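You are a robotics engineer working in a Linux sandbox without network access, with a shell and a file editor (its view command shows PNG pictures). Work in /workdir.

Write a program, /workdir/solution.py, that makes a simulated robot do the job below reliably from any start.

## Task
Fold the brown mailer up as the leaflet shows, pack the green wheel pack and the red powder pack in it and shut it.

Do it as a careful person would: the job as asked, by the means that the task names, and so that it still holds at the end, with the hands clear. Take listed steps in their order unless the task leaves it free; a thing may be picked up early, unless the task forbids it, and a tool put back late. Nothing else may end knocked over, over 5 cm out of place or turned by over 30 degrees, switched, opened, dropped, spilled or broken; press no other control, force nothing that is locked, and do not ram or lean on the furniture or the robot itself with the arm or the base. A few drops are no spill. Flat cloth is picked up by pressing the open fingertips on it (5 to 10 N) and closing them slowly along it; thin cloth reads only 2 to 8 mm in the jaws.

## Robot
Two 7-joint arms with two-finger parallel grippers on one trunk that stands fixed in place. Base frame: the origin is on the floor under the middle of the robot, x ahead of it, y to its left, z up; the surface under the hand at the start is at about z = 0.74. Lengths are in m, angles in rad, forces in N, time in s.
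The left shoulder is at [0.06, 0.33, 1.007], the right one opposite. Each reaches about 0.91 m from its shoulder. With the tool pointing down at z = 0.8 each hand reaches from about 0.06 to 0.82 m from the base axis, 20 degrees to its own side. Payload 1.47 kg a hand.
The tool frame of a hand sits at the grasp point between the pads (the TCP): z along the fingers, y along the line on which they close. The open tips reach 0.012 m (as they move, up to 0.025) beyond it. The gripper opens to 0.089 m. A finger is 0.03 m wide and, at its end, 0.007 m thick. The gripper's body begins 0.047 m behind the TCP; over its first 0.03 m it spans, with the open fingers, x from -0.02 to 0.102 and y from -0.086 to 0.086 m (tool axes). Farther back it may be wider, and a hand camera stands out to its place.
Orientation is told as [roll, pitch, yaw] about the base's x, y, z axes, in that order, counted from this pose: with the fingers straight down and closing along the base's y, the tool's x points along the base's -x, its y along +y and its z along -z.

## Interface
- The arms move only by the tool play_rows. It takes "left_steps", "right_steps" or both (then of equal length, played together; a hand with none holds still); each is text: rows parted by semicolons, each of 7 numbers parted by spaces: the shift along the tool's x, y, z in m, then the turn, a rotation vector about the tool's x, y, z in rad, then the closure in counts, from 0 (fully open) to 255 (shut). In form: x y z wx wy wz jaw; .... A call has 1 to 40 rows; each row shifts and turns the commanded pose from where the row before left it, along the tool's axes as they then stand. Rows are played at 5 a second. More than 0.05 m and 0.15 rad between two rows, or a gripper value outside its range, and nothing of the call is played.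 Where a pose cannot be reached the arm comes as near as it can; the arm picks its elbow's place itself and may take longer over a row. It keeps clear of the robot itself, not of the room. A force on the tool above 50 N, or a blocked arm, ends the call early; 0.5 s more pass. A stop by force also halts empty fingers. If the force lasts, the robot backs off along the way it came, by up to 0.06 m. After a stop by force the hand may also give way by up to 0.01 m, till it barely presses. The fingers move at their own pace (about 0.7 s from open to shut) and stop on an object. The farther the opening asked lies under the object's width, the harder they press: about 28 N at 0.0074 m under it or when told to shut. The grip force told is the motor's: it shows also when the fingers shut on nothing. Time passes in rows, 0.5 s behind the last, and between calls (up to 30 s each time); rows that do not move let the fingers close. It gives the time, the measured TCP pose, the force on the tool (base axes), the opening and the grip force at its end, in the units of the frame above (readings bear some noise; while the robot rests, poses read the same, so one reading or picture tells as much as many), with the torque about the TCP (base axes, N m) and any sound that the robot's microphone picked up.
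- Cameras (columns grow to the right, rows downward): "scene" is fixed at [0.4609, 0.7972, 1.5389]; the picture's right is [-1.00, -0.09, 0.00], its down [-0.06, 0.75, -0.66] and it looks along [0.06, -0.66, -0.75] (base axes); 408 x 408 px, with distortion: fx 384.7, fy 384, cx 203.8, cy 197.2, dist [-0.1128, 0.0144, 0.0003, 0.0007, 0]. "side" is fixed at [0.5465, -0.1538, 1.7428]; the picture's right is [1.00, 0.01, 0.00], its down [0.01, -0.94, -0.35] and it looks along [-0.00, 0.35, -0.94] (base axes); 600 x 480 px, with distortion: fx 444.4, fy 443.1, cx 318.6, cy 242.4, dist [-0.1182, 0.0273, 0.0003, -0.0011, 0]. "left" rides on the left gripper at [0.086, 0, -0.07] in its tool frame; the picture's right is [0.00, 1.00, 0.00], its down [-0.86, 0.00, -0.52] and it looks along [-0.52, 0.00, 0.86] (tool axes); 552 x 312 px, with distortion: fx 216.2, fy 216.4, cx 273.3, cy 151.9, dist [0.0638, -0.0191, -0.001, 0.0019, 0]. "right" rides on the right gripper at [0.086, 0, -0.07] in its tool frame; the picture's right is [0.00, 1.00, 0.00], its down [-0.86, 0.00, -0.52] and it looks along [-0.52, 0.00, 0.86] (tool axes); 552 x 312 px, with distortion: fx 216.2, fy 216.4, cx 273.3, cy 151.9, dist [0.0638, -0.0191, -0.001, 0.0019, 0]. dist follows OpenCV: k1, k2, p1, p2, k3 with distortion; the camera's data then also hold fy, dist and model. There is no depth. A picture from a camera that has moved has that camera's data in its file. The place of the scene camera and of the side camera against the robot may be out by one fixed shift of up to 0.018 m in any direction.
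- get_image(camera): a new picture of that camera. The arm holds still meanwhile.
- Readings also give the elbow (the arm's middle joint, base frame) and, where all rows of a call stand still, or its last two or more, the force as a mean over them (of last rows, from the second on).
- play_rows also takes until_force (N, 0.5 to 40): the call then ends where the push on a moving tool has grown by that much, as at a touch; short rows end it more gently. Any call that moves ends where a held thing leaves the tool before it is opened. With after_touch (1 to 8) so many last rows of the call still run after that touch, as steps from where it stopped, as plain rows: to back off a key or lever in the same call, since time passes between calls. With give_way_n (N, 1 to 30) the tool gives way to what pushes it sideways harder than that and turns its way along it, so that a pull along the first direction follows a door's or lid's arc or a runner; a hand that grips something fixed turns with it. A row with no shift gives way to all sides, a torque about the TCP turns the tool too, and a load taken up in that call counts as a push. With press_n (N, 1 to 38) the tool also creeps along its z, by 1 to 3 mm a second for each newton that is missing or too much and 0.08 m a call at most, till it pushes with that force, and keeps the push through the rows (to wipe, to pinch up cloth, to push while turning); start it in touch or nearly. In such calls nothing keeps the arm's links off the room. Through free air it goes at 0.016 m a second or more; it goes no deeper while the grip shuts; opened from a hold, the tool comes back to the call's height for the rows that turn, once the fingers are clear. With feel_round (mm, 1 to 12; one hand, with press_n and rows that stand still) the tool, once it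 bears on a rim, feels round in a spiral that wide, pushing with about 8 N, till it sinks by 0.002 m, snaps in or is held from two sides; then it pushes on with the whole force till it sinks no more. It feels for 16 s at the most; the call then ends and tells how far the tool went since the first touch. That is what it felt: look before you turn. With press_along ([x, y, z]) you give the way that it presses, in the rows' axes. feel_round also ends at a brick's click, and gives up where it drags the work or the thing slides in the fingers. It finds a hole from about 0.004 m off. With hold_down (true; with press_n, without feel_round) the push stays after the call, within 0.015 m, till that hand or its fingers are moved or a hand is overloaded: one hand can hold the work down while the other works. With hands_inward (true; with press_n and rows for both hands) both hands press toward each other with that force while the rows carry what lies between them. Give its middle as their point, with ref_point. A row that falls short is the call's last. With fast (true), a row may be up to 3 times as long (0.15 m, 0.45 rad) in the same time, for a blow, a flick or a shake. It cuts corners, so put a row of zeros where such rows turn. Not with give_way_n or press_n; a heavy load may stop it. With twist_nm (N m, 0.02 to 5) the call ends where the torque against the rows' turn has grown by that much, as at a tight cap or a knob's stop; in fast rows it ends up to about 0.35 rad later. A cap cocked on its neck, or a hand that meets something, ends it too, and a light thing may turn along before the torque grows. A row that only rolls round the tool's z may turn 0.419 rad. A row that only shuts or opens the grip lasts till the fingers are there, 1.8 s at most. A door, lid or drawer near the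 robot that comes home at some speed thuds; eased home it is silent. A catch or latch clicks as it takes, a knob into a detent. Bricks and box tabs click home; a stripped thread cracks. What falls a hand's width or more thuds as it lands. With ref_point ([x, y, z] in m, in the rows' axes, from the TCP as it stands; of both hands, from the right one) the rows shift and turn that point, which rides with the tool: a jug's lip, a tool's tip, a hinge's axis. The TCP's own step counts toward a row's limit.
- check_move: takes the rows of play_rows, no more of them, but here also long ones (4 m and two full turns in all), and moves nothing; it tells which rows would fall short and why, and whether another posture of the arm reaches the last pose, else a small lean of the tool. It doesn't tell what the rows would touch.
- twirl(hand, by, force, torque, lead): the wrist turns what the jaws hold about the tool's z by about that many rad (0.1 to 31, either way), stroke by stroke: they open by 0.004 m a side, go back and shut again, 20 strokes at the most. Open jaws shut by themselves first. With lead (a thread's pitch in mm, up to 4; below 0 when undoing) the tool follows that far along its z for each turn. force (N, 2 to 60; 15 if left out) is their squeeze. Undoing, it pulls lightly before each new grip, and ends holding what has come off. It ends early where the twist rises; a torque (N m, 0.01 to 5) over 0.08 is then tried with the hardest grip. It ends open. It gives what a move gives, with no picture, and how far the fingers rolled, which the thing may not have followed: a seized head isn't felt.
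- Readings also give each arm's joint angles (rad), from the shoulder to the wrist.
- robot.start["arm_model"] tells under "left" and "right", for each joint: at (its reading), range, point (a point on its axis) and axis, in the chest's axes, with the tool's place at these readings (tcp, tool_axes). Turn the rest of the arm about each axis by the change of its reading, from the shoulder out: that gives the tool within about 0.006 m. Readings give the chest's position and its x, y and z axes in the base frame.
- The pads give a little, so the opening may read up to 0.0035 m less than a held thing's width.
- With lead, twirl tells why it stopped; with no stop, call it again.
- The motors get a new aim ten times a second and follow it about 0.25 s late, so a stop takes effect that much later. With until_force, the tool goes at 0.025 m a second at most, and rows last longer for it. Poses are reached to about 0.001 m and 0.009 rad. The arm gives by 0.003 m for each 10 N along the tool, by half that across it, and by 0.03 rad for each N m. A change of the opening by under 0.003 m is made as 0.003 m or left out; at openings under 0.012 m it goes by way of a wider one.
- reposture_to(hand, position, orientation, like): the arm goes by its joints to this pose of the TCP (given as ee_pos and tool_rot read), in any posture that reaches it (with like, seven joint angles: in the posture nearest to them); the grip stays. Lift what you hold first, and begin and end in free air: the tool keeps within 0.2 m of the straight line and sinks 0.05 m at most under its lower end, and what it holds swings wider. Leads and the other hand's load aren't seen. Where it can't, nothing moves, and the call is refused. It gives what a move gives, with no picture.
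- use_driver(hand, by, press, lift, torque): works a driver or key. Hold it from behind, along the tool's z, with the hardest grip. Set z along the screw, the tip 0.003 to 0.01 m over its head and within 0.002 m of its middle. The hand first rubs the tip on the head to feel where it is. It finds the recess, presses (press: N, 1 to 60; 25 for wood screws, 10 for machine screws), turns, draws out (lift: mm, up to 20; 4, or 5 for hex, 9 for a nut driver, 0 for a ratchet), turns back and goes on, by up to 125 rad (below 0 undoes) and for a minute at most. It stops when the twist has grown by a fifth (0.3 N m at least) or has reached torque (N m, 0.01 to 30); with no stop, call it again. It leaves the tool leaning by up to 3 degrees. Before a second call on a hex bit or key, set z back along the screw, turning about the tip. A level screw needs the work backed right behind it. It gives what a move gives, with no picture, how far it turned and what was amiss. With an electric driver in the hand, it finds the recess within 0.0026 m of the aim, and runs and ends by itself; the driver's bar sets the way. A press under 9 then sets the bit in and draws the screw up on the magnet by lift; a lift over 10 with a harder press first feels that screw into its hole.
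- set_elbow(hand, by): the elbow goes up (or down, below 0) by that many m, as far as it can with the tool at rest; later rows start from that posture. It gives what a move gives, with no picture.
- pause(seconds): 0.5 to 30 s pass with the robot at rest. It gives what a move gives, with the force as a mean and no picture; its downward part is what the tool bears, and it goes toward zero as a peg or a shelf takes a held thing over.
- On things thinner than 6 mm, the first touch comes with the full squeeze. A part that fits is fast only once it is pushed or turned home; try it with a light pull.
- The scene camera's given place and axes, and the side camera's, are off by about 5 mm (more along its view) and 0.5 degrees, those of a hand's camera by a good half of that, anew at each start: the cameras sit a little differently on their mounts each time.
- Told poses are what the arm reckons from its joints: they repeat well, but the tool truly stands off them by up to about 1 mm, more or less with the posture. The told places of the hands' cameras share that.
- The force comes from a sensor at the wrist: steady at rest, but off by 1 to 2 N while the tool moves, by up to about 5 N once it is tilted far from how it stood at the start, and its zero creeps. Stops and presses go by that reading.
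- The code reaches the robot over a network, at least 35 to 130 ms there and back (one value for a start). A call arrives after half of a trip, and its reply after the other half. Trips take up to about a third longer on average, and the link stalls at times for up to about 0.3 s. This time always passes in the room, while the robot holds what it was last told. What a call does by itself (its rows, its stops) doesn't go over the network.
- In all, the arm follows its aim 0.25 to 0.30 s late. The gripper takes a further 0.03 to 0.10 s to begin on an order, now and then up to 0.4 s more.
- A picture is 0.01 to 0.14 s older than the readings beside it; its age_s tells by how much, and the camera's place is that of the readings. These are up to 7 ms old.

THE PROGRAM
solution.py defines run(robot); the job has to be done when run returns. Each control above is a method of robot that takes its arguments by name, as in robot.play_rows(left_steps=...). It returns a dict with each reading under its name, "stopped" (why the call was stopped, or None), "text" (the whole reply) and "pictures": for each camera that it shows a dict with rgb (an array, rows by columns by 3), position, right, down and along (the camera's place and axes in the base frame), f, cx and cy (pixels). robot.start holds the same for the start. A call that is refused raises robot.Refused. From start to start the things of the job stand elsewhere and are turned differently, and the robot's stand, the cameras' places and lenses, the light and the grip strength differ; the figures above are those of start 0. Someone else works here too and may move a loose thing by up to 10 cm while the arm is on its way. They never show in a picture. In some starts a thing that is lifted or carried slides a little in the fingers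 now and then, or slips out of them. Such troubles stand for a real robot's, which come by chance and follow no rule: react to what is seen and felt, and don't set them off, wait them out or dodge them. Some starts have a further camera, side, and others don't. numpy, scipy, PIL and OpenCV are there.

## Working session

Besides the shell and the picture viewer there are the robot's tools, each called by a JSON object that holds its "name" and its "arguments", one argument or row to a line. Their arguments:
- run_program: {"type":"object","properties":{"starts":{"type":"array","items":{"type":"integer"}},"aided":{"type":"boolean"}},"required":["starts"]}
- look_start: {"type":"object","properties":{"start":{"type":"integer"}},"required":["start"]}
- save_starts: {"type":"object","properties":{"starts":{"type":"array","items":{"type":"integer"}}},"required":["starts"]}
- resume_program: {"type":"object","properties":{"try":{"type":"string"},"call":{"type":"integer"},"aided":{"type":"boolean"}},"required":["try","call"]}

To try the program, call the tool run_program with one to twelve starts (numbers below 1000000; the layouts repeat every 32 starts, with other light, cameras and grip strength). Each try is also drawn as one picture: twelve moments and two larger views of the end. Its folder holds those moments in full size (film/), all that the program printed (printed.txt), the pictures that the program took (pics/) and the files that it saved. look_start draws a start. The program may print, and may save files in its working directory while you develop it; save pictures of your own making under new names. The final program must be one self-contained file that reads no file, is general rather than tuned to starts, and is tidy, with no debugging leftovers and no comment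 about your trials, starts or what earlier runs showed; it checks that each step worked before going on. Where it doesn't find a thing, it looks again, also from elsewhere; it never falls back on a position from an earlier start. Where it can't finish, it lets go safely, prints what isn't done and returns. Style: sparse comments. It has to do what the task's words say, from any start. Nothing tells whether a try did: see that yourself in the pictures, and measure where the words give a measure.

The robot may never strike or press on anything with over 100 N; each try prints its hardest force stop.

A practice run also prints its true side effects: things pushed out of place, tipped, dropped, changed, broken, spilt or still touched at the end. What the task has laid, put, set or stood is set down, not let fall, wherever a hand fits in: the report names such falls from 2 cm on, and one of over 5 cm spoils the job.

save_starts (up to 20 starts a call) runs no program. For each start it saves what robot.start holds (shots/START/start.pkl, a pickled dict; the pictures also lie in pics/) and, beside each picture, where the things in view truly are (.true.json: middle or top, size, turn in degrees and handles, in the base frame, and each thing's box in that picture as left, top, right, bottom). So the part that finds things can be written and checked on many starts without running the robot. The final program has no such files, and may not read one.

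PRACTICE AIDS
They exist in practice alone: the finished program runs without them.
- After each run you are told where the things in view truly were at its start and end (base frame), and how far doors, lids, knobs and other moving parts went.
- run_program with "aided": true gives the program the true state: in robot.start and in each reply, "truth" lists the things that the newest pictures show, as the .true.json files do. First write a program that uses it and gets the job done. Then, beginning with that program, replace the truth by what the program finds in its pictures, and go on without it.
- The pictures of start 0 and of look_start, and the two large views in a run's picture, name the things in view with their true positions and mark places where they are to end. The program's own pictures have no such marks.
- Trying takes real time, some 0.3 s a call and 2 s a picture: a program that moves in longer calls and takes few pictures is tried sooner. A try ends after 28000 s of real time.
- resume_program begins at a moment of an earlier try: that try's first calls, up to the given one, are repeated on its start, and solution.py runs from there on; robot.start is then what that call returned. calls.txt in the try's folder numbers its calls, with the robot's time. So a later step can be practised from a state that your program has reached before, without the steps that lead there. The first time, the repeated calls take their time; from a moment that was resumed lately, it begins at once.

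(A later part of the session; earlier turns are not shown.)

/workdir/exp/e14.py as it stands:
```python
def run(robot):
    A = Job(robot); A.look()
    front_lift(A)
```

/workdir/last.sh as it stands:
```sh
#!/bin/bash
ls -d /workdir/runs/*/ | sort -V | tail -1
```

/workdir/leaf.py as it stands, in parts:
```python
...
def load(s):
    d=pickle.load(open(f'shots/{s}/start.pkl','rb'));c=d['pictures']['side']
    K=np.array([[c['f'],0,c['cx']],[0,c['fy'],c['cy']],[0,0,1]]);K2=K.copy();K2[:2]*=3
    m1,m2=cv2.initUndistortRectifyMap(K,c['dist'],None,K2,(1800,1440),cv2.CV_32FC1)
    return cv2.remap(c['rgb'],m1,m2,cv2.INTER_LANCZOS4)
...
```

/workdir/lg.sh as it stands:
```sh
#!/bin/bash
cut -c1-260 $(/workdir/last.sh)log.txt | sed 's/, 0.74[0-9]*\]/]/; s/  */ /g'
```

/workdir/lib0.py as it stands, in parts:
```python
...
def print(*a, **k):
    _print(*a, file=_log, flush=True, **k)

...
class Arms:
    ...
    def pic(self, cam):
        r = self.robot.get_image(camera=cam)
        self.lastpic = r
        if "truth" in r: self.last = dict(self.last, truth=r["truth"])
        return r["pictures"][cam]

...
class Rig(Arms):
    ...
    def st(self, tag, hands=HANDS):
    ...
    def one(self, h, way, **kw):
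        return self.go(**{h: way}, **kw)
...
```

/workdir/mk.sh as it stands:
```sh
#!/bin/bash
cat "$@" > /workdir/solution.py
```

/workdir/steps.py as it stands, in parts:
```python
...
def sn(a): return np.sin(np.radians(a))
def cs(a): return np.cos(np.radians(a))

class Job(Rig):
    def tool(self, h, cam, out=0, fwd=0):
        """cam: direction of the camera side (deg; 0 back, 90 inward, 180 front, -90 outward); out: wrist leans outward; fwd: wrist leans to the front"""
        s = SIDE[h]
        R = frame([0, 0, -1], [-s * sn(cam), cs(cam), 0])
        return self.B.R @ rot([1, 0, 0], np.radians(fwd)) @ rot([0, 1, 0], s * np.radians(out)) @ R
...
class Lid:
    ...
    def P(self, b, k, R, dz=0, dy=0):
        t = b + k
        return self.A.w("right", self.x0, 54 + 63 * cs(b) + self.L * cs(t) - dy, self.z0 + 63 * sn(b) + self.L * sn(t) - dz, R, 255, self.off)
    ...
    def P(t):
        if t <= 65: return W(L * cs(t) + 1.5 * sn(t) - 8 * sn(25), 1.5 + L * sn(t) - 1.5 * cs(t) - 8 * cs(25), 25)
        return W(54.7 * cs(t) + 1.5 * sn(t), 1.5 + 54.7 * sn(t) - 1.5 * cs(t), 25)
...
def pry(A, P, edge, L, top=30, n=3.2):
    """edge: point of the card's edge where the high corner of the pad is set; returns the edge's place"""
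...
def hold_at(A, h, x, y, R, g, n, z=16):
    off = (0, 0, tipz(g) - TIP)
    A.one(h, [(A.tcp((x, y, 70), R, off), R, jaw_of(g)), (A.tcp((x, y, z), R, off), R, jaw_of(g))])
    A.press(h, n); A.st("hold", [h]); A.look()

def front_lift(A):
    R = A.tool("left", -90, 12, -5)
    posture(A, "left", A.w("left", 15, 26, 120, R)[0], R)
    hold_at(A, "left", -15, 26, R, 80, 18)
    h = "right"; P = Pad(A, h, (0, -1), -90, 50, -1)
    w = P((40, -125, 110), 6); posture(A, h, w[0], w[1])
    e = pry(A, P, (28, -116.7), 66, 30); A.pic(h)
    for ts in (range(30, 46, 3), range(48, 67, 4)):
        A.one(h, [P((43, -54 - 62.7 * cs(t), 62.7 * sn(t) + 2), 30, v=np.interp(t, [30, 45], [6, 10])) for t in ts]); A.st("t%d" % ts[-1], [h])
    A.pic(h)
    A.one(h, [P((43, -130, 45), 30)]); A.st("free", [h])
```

{"name": "resume_program", "arguments": {
  "try": "026_start4",
  "call": 13,
  "aided": true
}}

```text
start 4: the program ran to its end; ended at 51 s after 16 calls; force stops 0; side effects: ml box is still touched; ml box back is still touched; picture: runs/030_start4/film.png
truly, at the start (base frame, m): brown mailer middle [0.547, 0.012, 0.741], turned -104.0 degrees; green wheel pack middle [0.6, 0.312, 0.75], turned -20.0 degrees; brown mailer inside top [0.551, 0.011, 0.743], turned -104.0 degrees; red powder pack middle [0.57, -0.27, 0.749], turned 171.0 degrees; brown mailer left front ear middle [0.492, 0.133, 0.741], turned to -0.0 degrees (shut 90.0, open 0.0); brown mailer left inner wall middle [0.593, 0.19, 0.741], turned to 0.0 degrees (shut 90.0, open 0.0); brown mailer left wall top middle [0.584, 0.157, 0.741], turned to 0.0 degrees (shut 90.0, open 0.0); brown mailer left outer wall middle [0.576, 0.123, 0.741], turned to -0.0 degrees (shut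 90.0, open 0.0); brown mailer front wall middle [0.465, 0.033, 0.741], turned to 0.0 degrees (shut 90.0, open 0.0); brown mailer left back ear middle [0.655, 0.092, 0.741], turned to 0.0 degrees (shut 90.0, open 0.0); brown mailer right front ear middle [0.44, -0.068, 0.741], turned to -0.0 degrees (shut 90.0, open 0.0); brown mailer right inner wall middle [0.502, -0.166, 0.741], turned to 0.0 degrees (shut 90.0, open 0.0); brown mailer right wall top middle [0.51, -0.133, 0.741], turned to 0.0 degrees (shut 90.0, open 0.0); brown mailer right outer wall middle [0.519, -0.099, 0.741], turned to -0.0 degrees (shut 90.0, open 0.0); brown mailer back wall middle [0.63, -0.009, 0.741], turned to -0.0 degrees (shut 90.0, open 0.0); brown mailer left lid wing middle [0.735, 0.062, 0.741], turned to 0.0 degrees (shut 90.0, open 0.0)
truly, at the end (base frame, m): brown mailer middle [0.486, -0.001, 0.741], turned -92.0 degrees; green wheel pack middle [0.6, 0.312, 0.75], turned -20.0 degrees; brown mailer inside top [0.49, -0.002, 0.743], turned -92.0 degrees; red powder pack middle [0.57, -0.27, 0.749], turned 171.0 degrees; brown mailer back wall middle [0.572, -0.005, 0.741], turned to 0.0 degrees (shut 90.0, open 0.0); brown mailer front wall middle [0.401, 0.002, 0.741], turned to 0.0 degrees (shut 90.0, open 0.0); brown mailer right front ear middle [0.398, -0.102, 0.742], turned to 0.0 degrees (shut 90.0, open 0.0); brown mailer left back ear middle [0.574, 0.099, 0.742], turned to 0.0 degrees (shut 90.0, open 0.0); brown mailer left outer wall middle [0.491, 0.113, 0.742], turned to 0.0 degrees (shut 90.0, open 0.0); brown mailer right outer wall middle [0.482, -0.116, 0.741], turned to 0.0 degrees (shut 90.0, open 0.0); brown mailer right back ear middle [0.566,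 -0.108, 0.742], turned to 0.0 degrees (shut 90.0, open 0.0); brown mailer lid middle [0.656, -0.008, 0.742], turned to 0.0 degrees (shut 90.0, open 0.0); brown mailer right wall top middle [0.481, -0.151, 0.742], turned to 0.0 degrees (shut 90.0, open 0.0); brown mailer left wall top middle [0.492, 0.148, 0.742], turned to -0.0 degrees (shut 90.0, open 0.0); brown mailer left front ear middle [0.406, 0.105, 0.742], turned to 0.0 degrees (shut 90.0, open 0.0); brown mailer left lid wing middle [0.66, 0.087, 0.742], turned to 0.0 degrees (shut 90.0, open 0.0)
truly, parts that move: brown mailer left front ear turns from 90 (shut) to 0 (open) degrees: -0 at the start, -0 to -0 on the way, 0 at the end; brown mailer left inner wall turns from 90 (shut) to 0 (open) degrees: 0 at the start, 0 to 0 on the way, 0 at the end; brown mailer left wall top turns from 90 (shut) to 0 (open) degrees: 0 at the start, 0 to 0 on the way, -0 at the end; brown mailer left outer wall turns from 90 (shut) to 0 (open) degrees: -0 at the start, -0 to -0 on the way, 0 at the end; brown mailer front wall turns from 90 (shut) to 0 (open) degrees: 0 at the start, 0 to 3.8 on the way, 0 at the end; brown mailer left back ear turns from 90 (shut) to 0 (open) degrees: 0 at the start, 0 to 0 on the way, 0 at the end; brown mailer right front ear turns from 90 (shut) to 0 (open) degrees: -0 at the start, -0 to -0 on the way, 0 at the end; brown mailer right inner wall turns from 90 (shut) to 0 (open) degrees: 0 at the start, 0 to 0 on the way, 0 at the end
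```

```bash
cd /workdir; ./lg.sh
```

```text
table 0.6 t=35 r[ 44.1 -98.9 1.6] F[-0.3 -0.4 0.2] w50.3 oF[-1.1 2.1 17.6] | M[0.486, -0.001] y-92.0 t0 
edge [ 27.6 -115.3 0.7] t=37 r[ 43.7 -91.6 1.8] F[-1.2 -3.5 0.6] w51.1 oF[-1.2 2. 17.5] | M[0.486, -0.001] y-92.0 t0 
3 H [ 27.8 -115.2 3.2] Lo [ 55.7 -117.4 2.4] off [ 0. 0. -0.5] F [-0.8 -3.5 -0.4] oF [-0.9 1.9 17.6] M[0.486, -0.001] y-92.0 t0 F=2 [0.401, 0.002, 0.743]
6 H [ 28.1 -114.8 5.5] Lo [ 55.8 -116.6 2.1] off [ 0.6 0.3 -1.2] F [-1.1 -3.9 -0.7] oF [-1.2 1.8 17.7] M[0.486, -0.001] y-92.0 t0 F=4 [0.401, 0.002, 0.744]
9 H [ 27.8 -113.2 9.8] Lo [ 55.1 -114.3 3.8] off [0.3 1.4 0. ] F [-0.3 -2.1 -0.1] oF [-1.2 1.9 17.5] M[0.486, -0.001] y-92.0 t0 [0.401, 0.002, 0.742]
12 H [ 28.3 -108.7 13.2] Lo [ 55.1 -108.9 4.9] off [0.9 5.4 0.5] F [-0.7 -0. 0.3] oF [-1. 1.8 17.7] M[0.486, -0.001] y-92.0 t0 [0.401, 0.002, 0.741]
15 H [ 27.9 -108.4 12.3] Lo [ 54.6 -105.8 4.1] off [ 0.1 6.6 -0.2] F [-0.1 -1.9 3.5] oF [-1.2 1.8 17.4] M[0.486, -0.001] y-92.0 t0 [0.401, 0.002, 0.741]
18 H [ 27.9 -107. 13.2] Lo [ 54.4 -103.2 4.9] off [ 0.4 9.2 -0.5] F [ 0.1 0.1 -0.3] oF [-1.6 1.9 17.5] M[0.486, -0.001] y-92.0 t0 [0.401, 0.002, 0.741]
21 H [ 27.1 -102.2 17.5] Lo [ 53.6 -97.6 9.9] off [-0.5 13.7 0.6] F [-0.3 0.1 -0.5] oF [-1.3 1.5 17.8] M[0.486, -0.001] y-92.0 t0 [0.401, 0.002, 0.741]
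24 H [ 28.1 -96.6 19.6] Lo [ 55.1 -92.1 13.6] off [ 0.4 17.8 0.3] F [-0.3 0.1 -0.3] oF [-1.1 1.9 17.4] M[0.486, -0.001] y-92.0 t0 [0.401, 0.002, 0.741]
27 H [ 27.5 -91.1 23.5] Lo [ 54.6 -86.7 18.4] off [ 0. 21.6 1.4] F [-0.4 0.2 -0.1] oF [-1.1 1.3 17.8] M[0.486, -0.001] y-92.0 t0 [0.401, 0.002, 0.741]
30 H [ 27.9 -84.9 25.1] Lo [ 55.4 -81.2 21.2] off [ 0.5 25.6 0.5] F [-0.4 -0.1 -0.5] oF [-1.3 1.4 17.5] M[0.486, -0.001] y-92.0 t0 [0.401, 0.002, 0.741]
33 H [ 27.6 -79.4 27.9] Lo [ 55.3 -76.2 25. ] off [ 0.1 29. 0.5] F [ 0.1 -0.4 -0.3] oF [-1.2 1.1 18. ] M[0.486, -0.001] y-92.0 t0 [0.401, 0.002, 0.741]
36 H [ 27.5 -76.8 28.8] Lo [ 55.3 -74. 26.3] off [ 0. 30.7 0.5] F [-0.3 -0.3 -0.1] oF [-1.7 1.3 17.8] M[0.486, -0.001] y-92.0 t0 [0.401, 0.002, 0.741]
```

```bash
cd /workdir; python3 - <<'E'
s=open('steps.py').read()
s=s.replace('R = A.tool("left", -90, 12, -5)','R = A.tool("left", -90, 12, -11)').replace('hold_at(A, "left", -15, 26, R, 80, 18)','hold_at(A, "left", -15, 26, R, 80, 14, 22)')
s=s.replace('''    e = pry(A, P, (28, -116.7), 66, 30); A.pic(h)
    for ts in (range(30, 46, 3), range(48, 67, 4)):
        A.one(h, [P((43, -54 - 62.7 * cs(t), 62.7 * sn(t) + 2), 30, v=np.interp(t, [30, 45], [6, 10])) for t in ts]); A.st("t%d" % ts[-1], [h])
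    A.pic(h)
    A.one(h, [P((43, -130, 45), 30)]); A.st("free", [h])
''','''    e = pry(A, P, (28, -116.7), 130, 45); A.pic(h)
''')
s=s.replace("CH = 3","CH = 4")
open('steps.py','w').write(s)
E
./mk.sh lib0.py kin.py steps.py exp/e14.py
```

```text
(no output)
```

{"name": "resume_program", "arguments": {
  "try": "026_start4",
  "call": 9,
  "aided": true
}}

```text
start 4: the program ran to its end; ended at 56 s after 21 calls; force stops 0; side effects: ml box is still touched; ml box back is still touched; picture: runs/031_start4/film.png
truly, at the start (base frame, m): brown mailer middle [0.547, 0.012, 0.741], turned -104.0 degrees; green wheel pack middle [0.6, 0.312, 0.75], turned -20.0 degrees; brown mailer inside top [0.551, 0.011, 0.743], turned -104.0 degrees; red powder pack middle [0.57, -0.27, 0.749], turned 171.0 degrees; brown mailer left front ear middle [0.492, 0.133, 0.741], turned to -0.0 degrees (shut 90.0, open 0.0); brown mailer left inner wall middle [0.593, 0.19, 0.741], turned to 0.0 degrees (shut 90.0, open 0.0); brown mailer left wall top middle [0.584, 0.157, 0.741], turned to 0.0 degrees (shut 90.0, open 0.0); brown mailer left outer wall middle [0.576, 0.123, 0.741], turned to -0.0 degrees (shut 90.0, open 0.0); brown mailer front wall middle [0.465, 0.033, 0.741], turned to 0.0 degrees (shut 90.0, open 0.0); brown mailer left back ear middle [0.655, 0.092, 0.741], turned to 0.0 degrees (shut 90.0, open 0.0); brown mailer right front ear middle [0.44, -0.068, 0.741], turned to -0.0 degrees (shut 90.0, open 0.0); brown mailer right inner wall middle [0.502, -0.166, 0.741], turned to 0.0 degrees (shut 90.0, open 0.0); brown mailer right wall top middle [0.51, -0.133, 0.741], turned to 0.0 degrees (shut 90.0, open 0.0); brown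 mailer right outer wall middle [0.519, -0.099, 0.741], turned to -0.0 degrees (shut 90.0, open 0.0); brown mailer back wall middle [0.63, -0.009, 0.741], turned to -0.0 degrees (shut 90.0, open 0.0); brown mailer left lid wing middle [0.735, 0.062, 0.741], turned to 0.0 degrees (shut 90.0, open 0.0)
truly, at the end (base frame, m): brown mailer middle [0.479, 0.0, 0.741], turned -92.0 degrees; green wheel pack middle [0.6, 0.312, 0.75], turned -20.0 degrees; brown mailer inside top [0.483, 0.0, 0.743], turned -92.0 degrees; red powder pack middle [0.57, -0.27, 0.749], turned 171.0 degrees; brown mailer back wall middle [0.565, -0.002, 0.741], turned to 0.0 degrees (shut 90.0, open 0.0); brown mailer front wall middle [0.394, 0.003, 0.741], turned to 0.0 degrees (shut 90.0, open 0.0); brown mailer right front ear middle [0.392, -0.101, 0.742], turned to 0.1 degrees (shut 90.0, open 0.0); brown mailer left back ear middle [0.566, 0.102, 0.742], turned to 0.0 degrees (shut 90.0, open 0.0); brown mailer left outer wall middle [0.483, 0.115, 0.742], turned to 0.1 degrees (shut 90.0, open 0.0); brown mailer right outer wall middle [0.476, -0.115, 0.742], turned to 0.1 degrees (shut 90.0, open 0.0); brown mailer right back ear middle [0.56, -0.106, 0.742], turned to 0.2 degrees (shut 90.0, open 0.0); brown mailer lid middle [0.649, -0.005, 0.741], turned to 0.0 degrees (shut 90.0, open 0.0); brown mailer left wall top middle [0.484, 0.15, 0.742], turned to -0.0 degrees (shut 90.0, open 0.0); brown mailer left front ear middle [0.398, 0.107, 0.742], turned to 0.0 degrees (shut 90.0, open 0.0); brown mailer left lid wing middle [0.652, 0.091, 0.742], turned to 0.0 degrees (shut 90.0, open 0.0); brown mailer right inner wall middle [0.474, -0.184, 0.742], turned to -0.0 degrees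 (shut 90.0, open 0.0)
truly, parts that move: brown mailer left front ear turns from 90 (shut) to 0 (open) degrees: -0 at the start, -0 to -0 on the way, 0 at the end; brown mailer left inner wall turns from 90 (shut) to 0 (open) degrees: 0 at the start, 0 to 0 on the way, -0 at the end; brown mailer left wall top turns from 90 (shut) to 0 (open) degrees: 0 at the start, 0 to 0 on the way, -0 at the end; brown mailer left outer wall turns from 90 (shut) to 0 (open) degrees: -0 at the start, -0 to 0.1 on the way, 0.1 at the end; brown mailer front wall turns from 90 (shut) to 0 (open) degrees: 0 at the start, -0.1 to 5.4 on the way, 0 at the end; brown mailer left back ear turns from 90 (shut) to 0 (open) degrees: 0 at the start, 0 to 0 on the way, 0 at the end; brown mailer right front ear turns from 90 (shut) to 0 (open) degrees: -0 at the start, -0 to 0.1 on the way, 0.1 at the end; brown mailer right inner wall turns from 90 (shut) to 0 (open) degrees: 0 at the start, 0 to 0 on the way, -0 at the end
```

```bash
cd /workdir; ./lg.sh
```

```text
posture left [0.5 0.42 0. 1.74 0.31 1.08 1.89] 0.0 got [0.478, 0.414, 0.026, 1.745, 0.297, 1.073, 1.902] None
hold t=30 l[-13. 27.6 -8.6] F[0.4 1.9 5.9] w82.3 oF[-0.2 -0.4 -0.3] | M[0.477, 0.001] y-93.0 t0 
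posture right [ 0.79 -0.04 -0. 2.39 -0.12 0.72 2.5 ] 0.0 got [0.649, -0.045, 0.136, 2.402, -0.112, 0.716, 2.485] None
table 0.6 t=37 r[ 43.7 -97.6 1.8] F[ 0.3 -0.2 0. ] w50.3 oF[-2.4 -1.2 13.7] | M[0.477, 0.001] y-93.0 t0 
edge [ 28.8 -115.1 0.6] t=39 r[ 44.9 -91.5 1.7] F[-0.7 -2.6 0.8] w51.1 oF[-2.1 -1. 13.6] | M[0.477, 0.001] y-93.0 t0 
4 H [ 28.5 -114.8 4. ] Lo [ 56.4 -117. 2.2] off [-0.2 0.3 -0.7] F [-0.5 -2.7 -0.8] oF [-1.8 -0.8 13.6] M[0.478, 0.001] y-92.0 t0 F=3 [0.392, 0.005, 0.743]
8 H [ 28.8 -113.7 7.8] Lo [ 56.3 -114.9 2.6] off [-0. 1.1 -0.8] F [ 0.7 -3.1 -1.1] oF [-1.7 -0.6 13.5] M[0.478, 0.001] y-92.0 t0 F=5 [0.393, 0.004, 0.744]
12 H [ 28.3 -112.5 12.8] Lo [ 55. -112.7 4.4] off [-0.3 2. -0. ] F [-0.3 -2.5 0.1] oF [-1.2 0.1 12.6] M[0.478, 0.001] y-92.0 t0 F=1 [0.393, 0.004, 0.742]
16 H [ 29.1 -113.7 13. ] Lo [ 55.7 -110.5 4.8] off [0.1 2.3 0.5] F [0.2 0.3 0. ] oF [-0.5 -0.3 13.1] M[0.479, 0.0] y-92.0 t0 F=1 [0.394, 0.003, 0.742]
20 H [ 28.6 -109.4 16.4] Lo [ 55.1 -104.9 8.3] off [-0.3 7.4 0.4] F [-0.1 -0. -0.4] oF [-0.6 -0.2 12.9] M[0.479, 0.0] y-92.0 t0 [0.394, 0.003, 0.741]
24 H [ 28.9 -102.9 20.7] Lo [ 55.7 -98.1 13.9] off [ 0.1 13. 0.8] F [-0.3 0.1 -0.7] oF [-0.8 -0.7 13.9] M[0.479, 0.0] y-92.0 t0 [0.394, 0.003, 0.741]
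28 H [ 28.1 -97.2 24.9] Lo [ 55. -92.4 18.8] off [-0.4 17.5 0.6] F [-0.2 -0.1 -0.8] oF [-0.6 -0.6 13.3] M[0.479, 0.0] y-92.0 t0 [0.394, 0.003, 0.741]
32 H [ 28.3 -90. 29. ] Lo [ 55.4 -85.5 23.8] off [-0.4 23.5 0.6] F [-0.3 -0.1 -0.5] oF [-0.7 -0.3 13.1] M[0.479, 0.0] y-92.0 t0 [0.394, 0.003, 0.741]
36 H [ 28.5 -83.5 33.3] Lo [ 55.8 -79.7 28.7] off [-0. 28.3 0.6] F [-0.2 -0.2 -0.4] oF [-0.4 -0.2 13. ] M[0.479, 0.0] y-92.0 t0 [0.394, 0.003, 0.741]
40 H [ 28.6 -77.4 37.4] Lo [ 56.2 -73.7 33.9] off [-0.2 32.6 0.7] F [0.5 0.4 0.2] oF [-1. -0.5 13.9] M[0.479, 0.0] y-92.0 t0 [0.394, 0.003, 0.741]
44 H [ 28.1 -69.7 42.3] Lo [ 55.8 -66.6 39.3] off [-0.4 38.1 1.2] F [-0.3 -0.2 -0.1] oF [-1. -0.2 13.5] M[0.479, 0.0] y-92.0 t0 [0.394, 0.003, 0.741]
48 H [ 28.8 -65.9 43.6] Lo [ 56.5 -63.1 41.1] off [ 0.1 40.8 0.5] F [ 0.1 -0.1 -0.3] oF [-0.9 -0.1 13.3] M[0.479, 0.0] y-92.0 t0 [0.394, 0.003, 0.741]
```

```bash
cd /workdir; python3 - <<'E'
s=open('steps.py').read()
s=s.replace('R = A.tool("left", -90, 12, -11)','R = A.tool("left", -90, 15, -8)').replace('hold_at(A, "left", -15, 26, R, 80, 14, 22)','hold_at(A, "left", 0, 25, R, 0, 22, 14)')
s=s.replace("pry(A, P, (28, -116.7), 130, 45)","pry(A, P, (28, -116.7), 66, 30, 6)")
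open('steps.py','w').write(s)
E
./mk.sh lib0.py kin.py steps.py exp/e14.py
```

```text
(no output)
```

{"name": "resume_program", "arguments": {
  "try": "026_start4",
  "call": 9,
  "aided": true
}}

```text
start 4: the program ran to its end; ended at 51 s after 18 calls; force stops 0; side effects: ml box is still touched; ml box front is still touched; picture: runs/032_start4/film.png
truly, at the start (base frame, m): brown mailer middle [0.547, 0.012, 0.741], turned -104.0 degrees; green wheel pack middle [0.6, 0.312, 0.75], turned -20.0 degrees; brown mailer inside top [0.551, 0.011, 0.743], turned -104.0 degrees; red powder pack middle [0.57, -0.27, 0.749], turned 171.0 degrees; brown mailer left front ear middle [0.492, 0.133, 0.741], turned to -0.0 degrees (shut 90.0, open 0.0); brown mailer left inner wall middle [0.593, 0.19, 0.741], turned to 0.0 degrees (shut 90.0, open 0.0); brown mailer left wall top middle [0.584, 0.157, 0.741], turned to 0.0 degrees (shut 90.0, open 0.0); brown mailer left outer wall middle [0.576, 0.123, 0.741], turned to -0.0 degrees (shut 90.0, open 0.0); brown mailer front wall middle [0.465, 0.033, 0.741], turned to 0.0 degrees (shut 90.0, open 0.0); brown mailer left back ear middle [0.655, 0.092, 0.741], turned to 0.0 degrees (shut 90.0, open 0.0); brown mailer right front ear middle [0.44, -0.068, 0.741], turned to -0.0 degrees (shut 90.0, open 0.0); brown mailer right inner wall middle [0.502, -0.166, 0.741], turned to 0.0 degrees (shut 90.0, open 0.0); brown mailer right wall top middle [0.51, -0.133, 0.741], turned to 0.0 degrees (shut 90.0, open 0.0); brown mailer right outer wall middle [0.519, -0.099, 0.741], turned to -0.0 degrees (shut 90.0, open 0.0); brown mailer back wall middle [0.63, -0.009, 0.741], turned to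 -0.0 degrees (shut 90.0, open 0.0); brown mailer left lid wing middle [0.735, 0.062, 0.741], turned to 0.0 degrees (shut 90.0, open 0.0)
truly, at the end (base frame, m): brown mailer middle [0.495, -0.005, 0.741], turned -90.0 degrees; green wheel pack middle [0.6, 0.312, 0.75], turned -20.0 degrees; brown mailer inside top [0.499, -0.005, 0.743], turned -90.0 degrees; red powder pack middle [0.57, -0.27, 0.749], turned 171.0 degrees; brown mailer front wall middle [0.413, -0.005, 0.756], turned to 26.8 degrees (shut 90.0, open 0.0); brown mailer back wall middle [0.58, -0.004, 0.742], turned to 0.1 degrees (shut 90.0, open 0.0); brown mailer right front ear middle [0.415, -0.109, 0.755], turned to 0.0 degrees (shut 90.0, open 0.0); brown mailer left outer wall middle [0.494, 0.11, 0.742], turned to 0.0 degrees (shut 90.0, open 0.0); brown mailer left back ear middle [0.578, 0.099, 0.742], turned to 0.0 degrees (shut 90.0, open 0.0); brown mailer right back ear middle [0.58, -0.108, 0.742], turned to 0.2 degrees (shut 90.0, open 0.0); brown mailer right outer wall middle [0.496, -0.12, 0.742], turned to 0.2 degrees (shut 90.0, open 0.0); brown mailer lid middle [0.664, -0.004, 0.742], turned to -0.1 degrees (shut 90.0, open 0.0); brown mailer left front ear middle [0.413, 0.098, 0.755], turned to 0.0 degrees (shut 90.0, open 0.0); brown mailer left wall top middle [0.494, 0.145, 0.742], turned to -0.0 degrees (shut 90.0, open 0.0); brown mailer left lid wing middle [0.664, 0.091, 0.742], turned to 0.0 degrees (shut 90.0, open 0.0); brown mailer right lid wing middle [0.665, -0.099, 0.742], turned to 0.0 degrees (shut 90.0, open 0.0)
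truly, parts that move: brown mailer left front ear turns from 90 (shut) to 0 (open) degrees: -0 at the start, -0 to -0 on the way, 0 at the end; brown mailer left inner wall turns from 90 (shut) to 0 (open) degrees: 0 at the start, 0 to 0 on the way, -0 at the end; brown mailer left wall top turns from 90 (shut) to 0 (open) degrees: 0 at the start, 0 to 0 on the way, -0 at the end; brown mailer left outer wall turns from 90 (shut) to 0 (open) degrees: -0 at the start, -0 to -0 on the way, 0 at the end; brown mailer front wall turns from 90 (shut) to 0 (open) degrees: 0 at the start, -0.1 to 26.9 on the way, 26.8 at the end; brown mailer left back ear turns from 90 (shut) to 0 (open) degrees: 0 at the start, 0 to 0 on the way, 0 at the end; brown mailer right front ear turns from 90 (shut) to 0 (open) degrees: -0 at the start, -0 to -0 on the way, 0 at the end; brown mailer right inner wall turns from 90 (shut) to 0 (open) degrees: 0 at the start, 0 to 0 on the way, -0 at the end
```

```bash
cd /workdir; ./lg.sh
```

```text
posture left [0.49 0.37 0. 1.83 0.36 0.98 1.84] 0.0 got [0.463, 0.363, 0.037, 1.833, 0.342, 0.976, 1.847] None
hold t=30 l[ 0.3 26.9 6.4] F[-4.6 -6.7 21.3] oF[ 0.1 -0.5 -0.2] | M[0.488, -0.002] y-92.0 t0 
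posture right [ 0.76 -0.03 -0. 2.38 -0.11 0.72 2.45] 0.0 got [0.641, -0.03, 0.119, 2.382, -0.112, 0.717, 2.452] None
table 0.8 t=36 r[ 44.6 -98.2 1.9] F[-0.4 -0.5 0.5] w50.3 oF[-4.2 -6.3 20.9] | M[0.488, -0.002] y-92.0 t0 
edge [ 29. -113.9 0.4] t=38 r[ 45.1 -90.1 1.4] F[ 1.9 -6.1 2.8] w51.5 oF[-3.5 -4.6 21. ] | M[0.489, -0.003] y-92.0 t0 
4 H [ 29.2 -112.6 2.9] Lo [ 57.1 -114.7 1.3] off [-0.1 1.2 -1.4] F [ 0.8 -4.2 -0.4] oF [-2.5 -2.4 19.7] M[0.491, -0.003] y-92.0 t0 F=2 [0.405, 0.0, 0.743]
8 H [ 28.9 -111.2 6.5] Lo [ 56.3 -112.6 1.2] off [-0. 2.1 -2. ] F [ 0.8 -4.4 -1. ] oF [-2.3 -2. 20.9] M[0.491, -0.003] y-92.0 t0 F=5 [0.406, -0.001, 0.744]
12 H [ 29.1 -110.2 10. ] Lo [ 55.9 -110.2 1.8] off [-0. 2.7 -2.4] F [ 0.9 -5.1 -1.8] oF [-2. -1.2 20.2] M[0.492, -0.003] y-91.0 t0 F=7 [0.407, -0.002, 0.745]
16 H [ 29.6 -110.5 10. ] Lo [ 56.1 -107.6 1.6] off [ 0.7 3.6 -2.4] F [ 1.7 -5. -0.3] oF [-2.9 -0.5 21.8] M[0.493, -0.004] y-91.0 t0 F=6 [0.408, -0.003, 0.745]
20 H [ 30. -110.5 12.7] Lo [ 56.5 -106.1 4.7] off [ 0.9 4.1 -3. ] F [ 1.9 -6.4 -2. ] oF [-2.7 0.2 21.3] M[0.493, -0.004] y-91.0 t0 F=9 [0.408, -0.003, 0.746]
24 H [ 30.8 -107.5 17. ] Lo [ 57.8 -103. 10.9] off [ 1.8 5.6 -2.1] F [ 3.2 -6.6 -1.8] oF [-2.2 1.3 21. ] M[0.494, -0.005] y-90.0 t0 F=14 [0.41, -0.005, 0.749]
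28 H [ 31. -105.1 20.1] Lo [ 58.3 -100.9 15.4] off [ 2.1 5.4 -2.5] F [ 3.6 -6.7 -2.4] oF [-1.7 1.9 21.6] M[0.495, -0.005] y-90.0 t0 F=18 [0.411, -0.005, 0.751]
32 H [ 30.4 -102.6 23.7] Lo [ 58. -99.2 20.5] off [ 1.5 5.1 -2.5] F [ 2.6 -5.2 -2.2] oF [-1.9 1.3 21.3] M[0.495, -0.005] y-90.0 t0 F=23 [0.412, -0.005, 0.754]
36 H [ 29.7 -100.3 26.9] Lo [ 57.4 -97.6 24.4] off [ 0.8 5.7 -1.1] F [ 1.2 -4.6 -1.8] oF [-1.9 1.3 21.7] M[0.495, -0.005] y-90.0 t0 F=27 [0.413, -0.005, 0.756]
```

```bash
cd /workdir
cat geo.py; cat mont.py; ls runs/032_start4/pics runs/032_start4/film
```

```text
import json,glob,pickle,numpy as np
from collections import defaultdict
A=defaultdict(lambda: defaultdict(list))
poses={}
for s in range(32):
    T={}
    for f in glob.glob(f'shots/{s}/pics/*.true.json'):
        for t in json.load(open(f))['things']: T[t['name']]=t
    m=T['brown mailer']
    c=np.array(m['centre'])
    # refine yaw from far parts
    far=[n for n in ['brown mailer tuck flap','brown mailer lid','brown mailer back wall'] if n in T]
    if not far: print(s,list(T)); poses[s]=(c[0],c[1],np.radians(m['yaw'])); continue
    v=np.array(T[far[0]]['centre'])-np.array(T['brown mailer front wall']['centre']) if 'brown mailer front wall' in T else np.array(T[far[0]]['centre'])-c
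    yaw=np.arctan2(v[1],v[0])-np.pi/2
    poses[s]=(c[0],c[1],yaw)
    R=np.array([[np.cos(yaw),-np.sin(yaw),0],[np.sin(yaw),np.cos(yaw),0],[0,0,1]])
    for n,t in T.items():
        if 'mailer' not in n: continue
        for k in ['centre','pivot','top']:
            if k in t: A[n][k].append(R.T@(np.array(t[k])-c))
        if 'handles' in t: A[n]['h'].append(R.T@(np.array(t['handles'][0])-c))
        if 'axis' in t: A[n]['axis'].append(R.T@np.array(t['axis'])/1000)
        if 'now' in t: A[n]['now'].append(np.array([t['now']]+t['shut_open'])/1000)
np.set_printoptions(precision=1,suppress=True)
for n in sorted(A):
    print(n,{k:(np.mean(v,0)*1000,len(v)) for k,v in A[n].items()})
pickle.dump(poses,open('poses.pkl','wb'))
print({s:round(np.degrees(p[2]),1) for s,p in poses.items()})
import sys
from PIL import Image, ImageDraw
# usage: mont.py out cols width files...
out,cols,w=sys.argv[1],int(sys.argv[2]),int(sys.argv[3])
ims=[]
for f in sys.argv[4:]:
    crop=None
    if '@' in f:
        f,c=f.split('@'); crop=tuple(int(x) for x in c.split(','))
    im=Image.open(f).convert('RGB')
    if crop: im=im.crop(crop)
    im=im.resize((w,int(im.height*w/im.width)),Image.LANCZOS)
    ImageDraw.Draw(im).text((4,4),f.split('/')[-1][:-4],fill=(255,0,0))
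    ims.append(im)
rows=[ims[i:i+cols] for i in range(0,len(ims),cols)]
H=sum(max(i.height for i in r) for r in rows)
W=Image.new('RGB',(w*cols,H)); y=0
for r in rows:
    for k,i in enumerate(r): W.paste(i,(k*w,y))
    y+=max(i.height for i in r)
W.save(out)
runs/032_start4/film:
00_19s.png
01_25s.png
02_25s.png
03_30s.png
04_30s.png
05_36s.png
06_36s.png
07_42s.png
08_42s.png
09_48s.png
10_48s.png
11_51s.png

runs/032_start4/pics:
037_right.json
037_right.png
```

```bash
cd /workdir; python3 - <<'E'
import cv2,glob
a=cv2.imread('runs/025_start4/film/'+sorted(__import__('os').listdir('runs/025_start4/film'))[6]); print(a.shape)
E
python3 mont.py v/a.png 2 800 shots/14/pics/000_side.png shots/6/pics/000_side.png shots/18/pics/000_side.png shots/23/pics/000_scene.png 2>&1 | tail -1; ls shots/14/pics
```

```text
(400, 640, 3)
000_left.json
000_left.png
000_left.true.json
000_right.json
000_right.png
000_right.true.json
000_scene.json
000_scene.png
000_scene.true.json
000_side.json
000_side.png
000_side.true.json
```

```bash
cd /workdir; python3 geo.py | head -20; python3 -c "
import json
T=json.load(open('shots/4/pics/000_side.true.json'))
for t in T['things'][:6]: print(t)
print([k for k in T])"
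```

```text
7 ['brown mailer', 'green wheel pack', 'brown mailer inside', 'red powder pack', 'brown mailer right inner wall', 'brown mailer right wall top', 'brown mailer left front ear', 'brown mailer right outer wall', 'brown mailer right front ear', 'brown mailer left inner wall', 'brown mailer left wall top', 'brown mailer right back ear', 'brown mailer left outer wall', 'brown mailer front wall', 'brown mailer right lid wing', 'brown mailer left back ear']
11 ['brown mailer', 'green wheel pack', 'brown mailer inside', 'red powder pack', 'brown mailer left inner wall', 'brown mailer left wall top', 'brown mailer left outer wall', 'brown mailer right inner wall', 'brown mailer right wall top', 'brown mailer left back ear', 'brown mailer left front ear', 'brown mailer right back ear', 'brown mailer right outer wall', 'brown mailer right lid wing', 'brown mailer left lid wing', 'brown mailer right front ear']
19 ['brown mailer', 'green wheel pack', 'brown mailer inside', 'red powder pack', 'brown mailer right front ear', 'brown mailer front wall', 'brown mailer left front ear', 'brown mailer right outer wall', 'brown mailer right wall top', 'brown mailer right inner wall', 'brown mailer left outer wall', 'brown mailer left wall top']
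22 ['brown mailer', 'green wheel pack', 'brown mailer inside', 'red powder pack', 'brown mailer left front ear', 'brown mailer front wall', 'brown mailer left outer wall', 'brown mailer right inner wall', 'brown mailer left wall top', 'brown mailer left inner wall', 'brown mailer right wall top', 'brown mailer right outer wall', 'brown mailer right front ear', 'brown mailer right back ear', 'brown mailer left back ear', 'brown mailer right lid wing']
28 ['brown mailer', 'green wheel pack', 'brown mailer inside', 'red powder pack', 'brown mailer left front ear', 'brown mailer front wall', 'brown mailer right inner wall', 'brown mailer right wall top', 'brown mailer left outer wall', 'brown mailer left wall top', 'brown mailer right back ear', 'brown mailer left inner wall', 'brown mailer right outer wall', 'brown mailer right lid wing', 'brown mailer right front ear', 'brown mailer left back ear']
29 ['brown mailer', 'green wheel pack', 'brown mailer inside', 'red powder pack', 'brown mailer left inner wall', 'brown mailer left wall top', 'brown mailer right front ear', 'brown mailer left outer wall', 'brown mailer front wall', 'brown mailer left front ear', 'brown mailer left back ear', 'brown mailer right outer wall', 'brown mailer right wall top', 'brown mailer right inner wall', 'brown mailer left lid wing', 'brown mailer right back ear']
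brown mailer {'centre': (array([0., 0., 0.]), 26)}
brown mailer back wall {'centre': (array([ 0.2, 85.7,  0. ]), 26), 'pivot': (array([ 0.1, 53.9,  0. ]), 26), 'axis': (array([ 1., -0.,  0.]), 26), 'now': (array([ 0., 90.,  0.]), 26)}
brown mailer front wall {'centre': (array([  0.1, -85.2,   0. ]), 24), 'pivot': (array([  0., -54.,   0.]), 24), 'axis': (array([-1.,  0.,  0.]), 24), 'now': (array([ 0., 90.,  0.]), 24)}
brown mailer inside {'top': (array([0.1, 4. , 2. ]), 26)}
brown mailer left back ear {'centre': (array([-103.5,   84.2,    0. ]), 18), 'pivot': (array([-79.6,  86.4,   0. ]), 18), 'h': (array([-121.7,   80.3,    0. ]), 18), 'axis': (array([0., 1., 0.]), 18), 'now': (array([ 0., 90.,  0.]), 18)}
brown mailer left front ear {'centre': (array([-103.7,  -84. ,    0. ]), 23), 'pivot': (array([-79.8, -86.2,   0. ]), 23), 'h': (array([-121.9,  -80.2,    0. ]), 23), 'axis': (array([0., 1., 0.]), 23), 'now': (array([ 0., 90.,  0.]), 23)}
brown mailer left inner wall {'centre': (array([-183.9,    0.1,    0. ]), 18), 'pivot': (array([-152.8,    0.1,    0. ]), 18), 'h': (array([-207.5,    0.3,    0. ]), 18), 'axis': (array([0., 1., 0.]), 18), 'now': (array([ 0., 90.,  0.]), 18)}
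brown mailer left lid wing {'centre': (array([-94.9, 169.7,   0. ]), 16), 'pivot': (array([-71.7, 167.8,   0. ]), 16), 'h': (array([-117.5,  180.4,    0. ]), 16), 'axis': (array([0., 1., 0.]), 16), 'now': (array([ 0., 90.,  0.]), 16)}
brown mailer left outer wall {'centre': (array([-115. ,    0.1,    0. ]), 23), 'pivot': (array([-83.2,  -0. ,   0. ]), 23), 'axis': (array([0., 1., 0.]), 23), 'now': (array([ 0., 90.,  0.]), 23)}
brown mailer left wall top {'centre': (array([-149.8,    0.3,    0. ]), 19), 'pivot': (array([-146.2,    0.1,    0. ]), 19), 'axis': (array([0., 1., 0.]), 19), 'now': (array([ 0., 90.,  0.]), 19)}
brown mailer lid {'centre': (array([  0.2, 169.7,   0. ]), 14), 'pivot': (array([  0.3, 117.1,   0. ]), 14), 'axis': (array([ 1., -0.,  0.]), 14), 'now': (array([ 0., 90.,  0.]), 14)}
brown mailer right back ear {'centre': (array([103.9,  83.9,   0. ]), 18), 'pivot': (array([80.1, 86.2,  0. ]), 18), 'h': (array([122.1,  80.1,   0. ]), 18), 'axis': (array([-0., -1.,  0.]), 18), 'now': (array([ 0., 90.,  0.]), 18)}
brown mailer right front ear {'centre': (array([103.7, -84.2,   0. ]), 23), 'pivot': (array([ 79.9, -86.4,   0. ]), 23), 'h': (array([121.9, -80.4,   0. ]), 23), 'axis': (array([-0., -1.,  0.]), 23), 'now': (array([ 0., 90.,  0.]), 23)}
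brown mailer right inner wall {'centre': (array([184.2,  -0.4,   0. ]), 19), 'pivot': (array([153.1,  -0.3,   0. ]), 19), 'h': (array([207.5,  -0.2,   0. ]), 19), 'axis': (array([-0., -1.,  0.]), 19), 'now': (array([ 0., 90.,  0.]), 19)}
{'name': 'brown mailer', 'centre': [0.547, 0.012, 0.741], 'size': [0.166, 0.108, 0.003], 'yaw': -104.0, 'tilt': 0, 'foot_top_z': [0.74, 0.743], 'box': [270, 208, 316, 273]}
{'name': 'green wheel pack', 'centre': [0.6, 0.312, 0.75], 'size': [0.08, 0.048, 0.02], 'yaw': -20.0, 'tilt': 0, 'foot_top_z': [0.74, 0.76], 'box': [272, 119, 304, 141]}
{'name': 'brown mailer inside', 'top': [0.551, 0.011, 0.743], 'size': [0.122, 0.081], 'yaw': -104.0}
{'name': 'red powder pack', 'centre': [0.57, -0.27, 0.749], 'size': [0.072, 0.042, 0.018], 'yaw': 171.0, 'tilt': 0, 'foot_top_z': [0.74, 0.758], 'box': [314, 339, 346, 360]}
{'name': 'brown mailer left front ear', 'centre': [0.492, 0.133, 0.741], 'handles': [[0.5, 0.15, 0.741]], 'moves': 'turns', 'axis': [0.97, -0.25, 0.0], 'pivot': [0.484, 0.111, 0.741], 'now': -0.0, 'shut_open': [90.0, 0.0], 'box': [250, 192, 273, 210]}
{'name': 'brown mailer left inner wall', 'centre': [0.593, 0.19, 0.741], 'handles': [[0.599, 0.213, 0.741]], 'moves': 'turns', 'axis': [0.97, -0.25, 0.0], 'pivot': [0.585, 0.16, 0.741], 'now': 0.0, 'shut_open': [90.0, 0.0], 'box': [275, 161, 315, 183]}
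['time_s', 'things']
```

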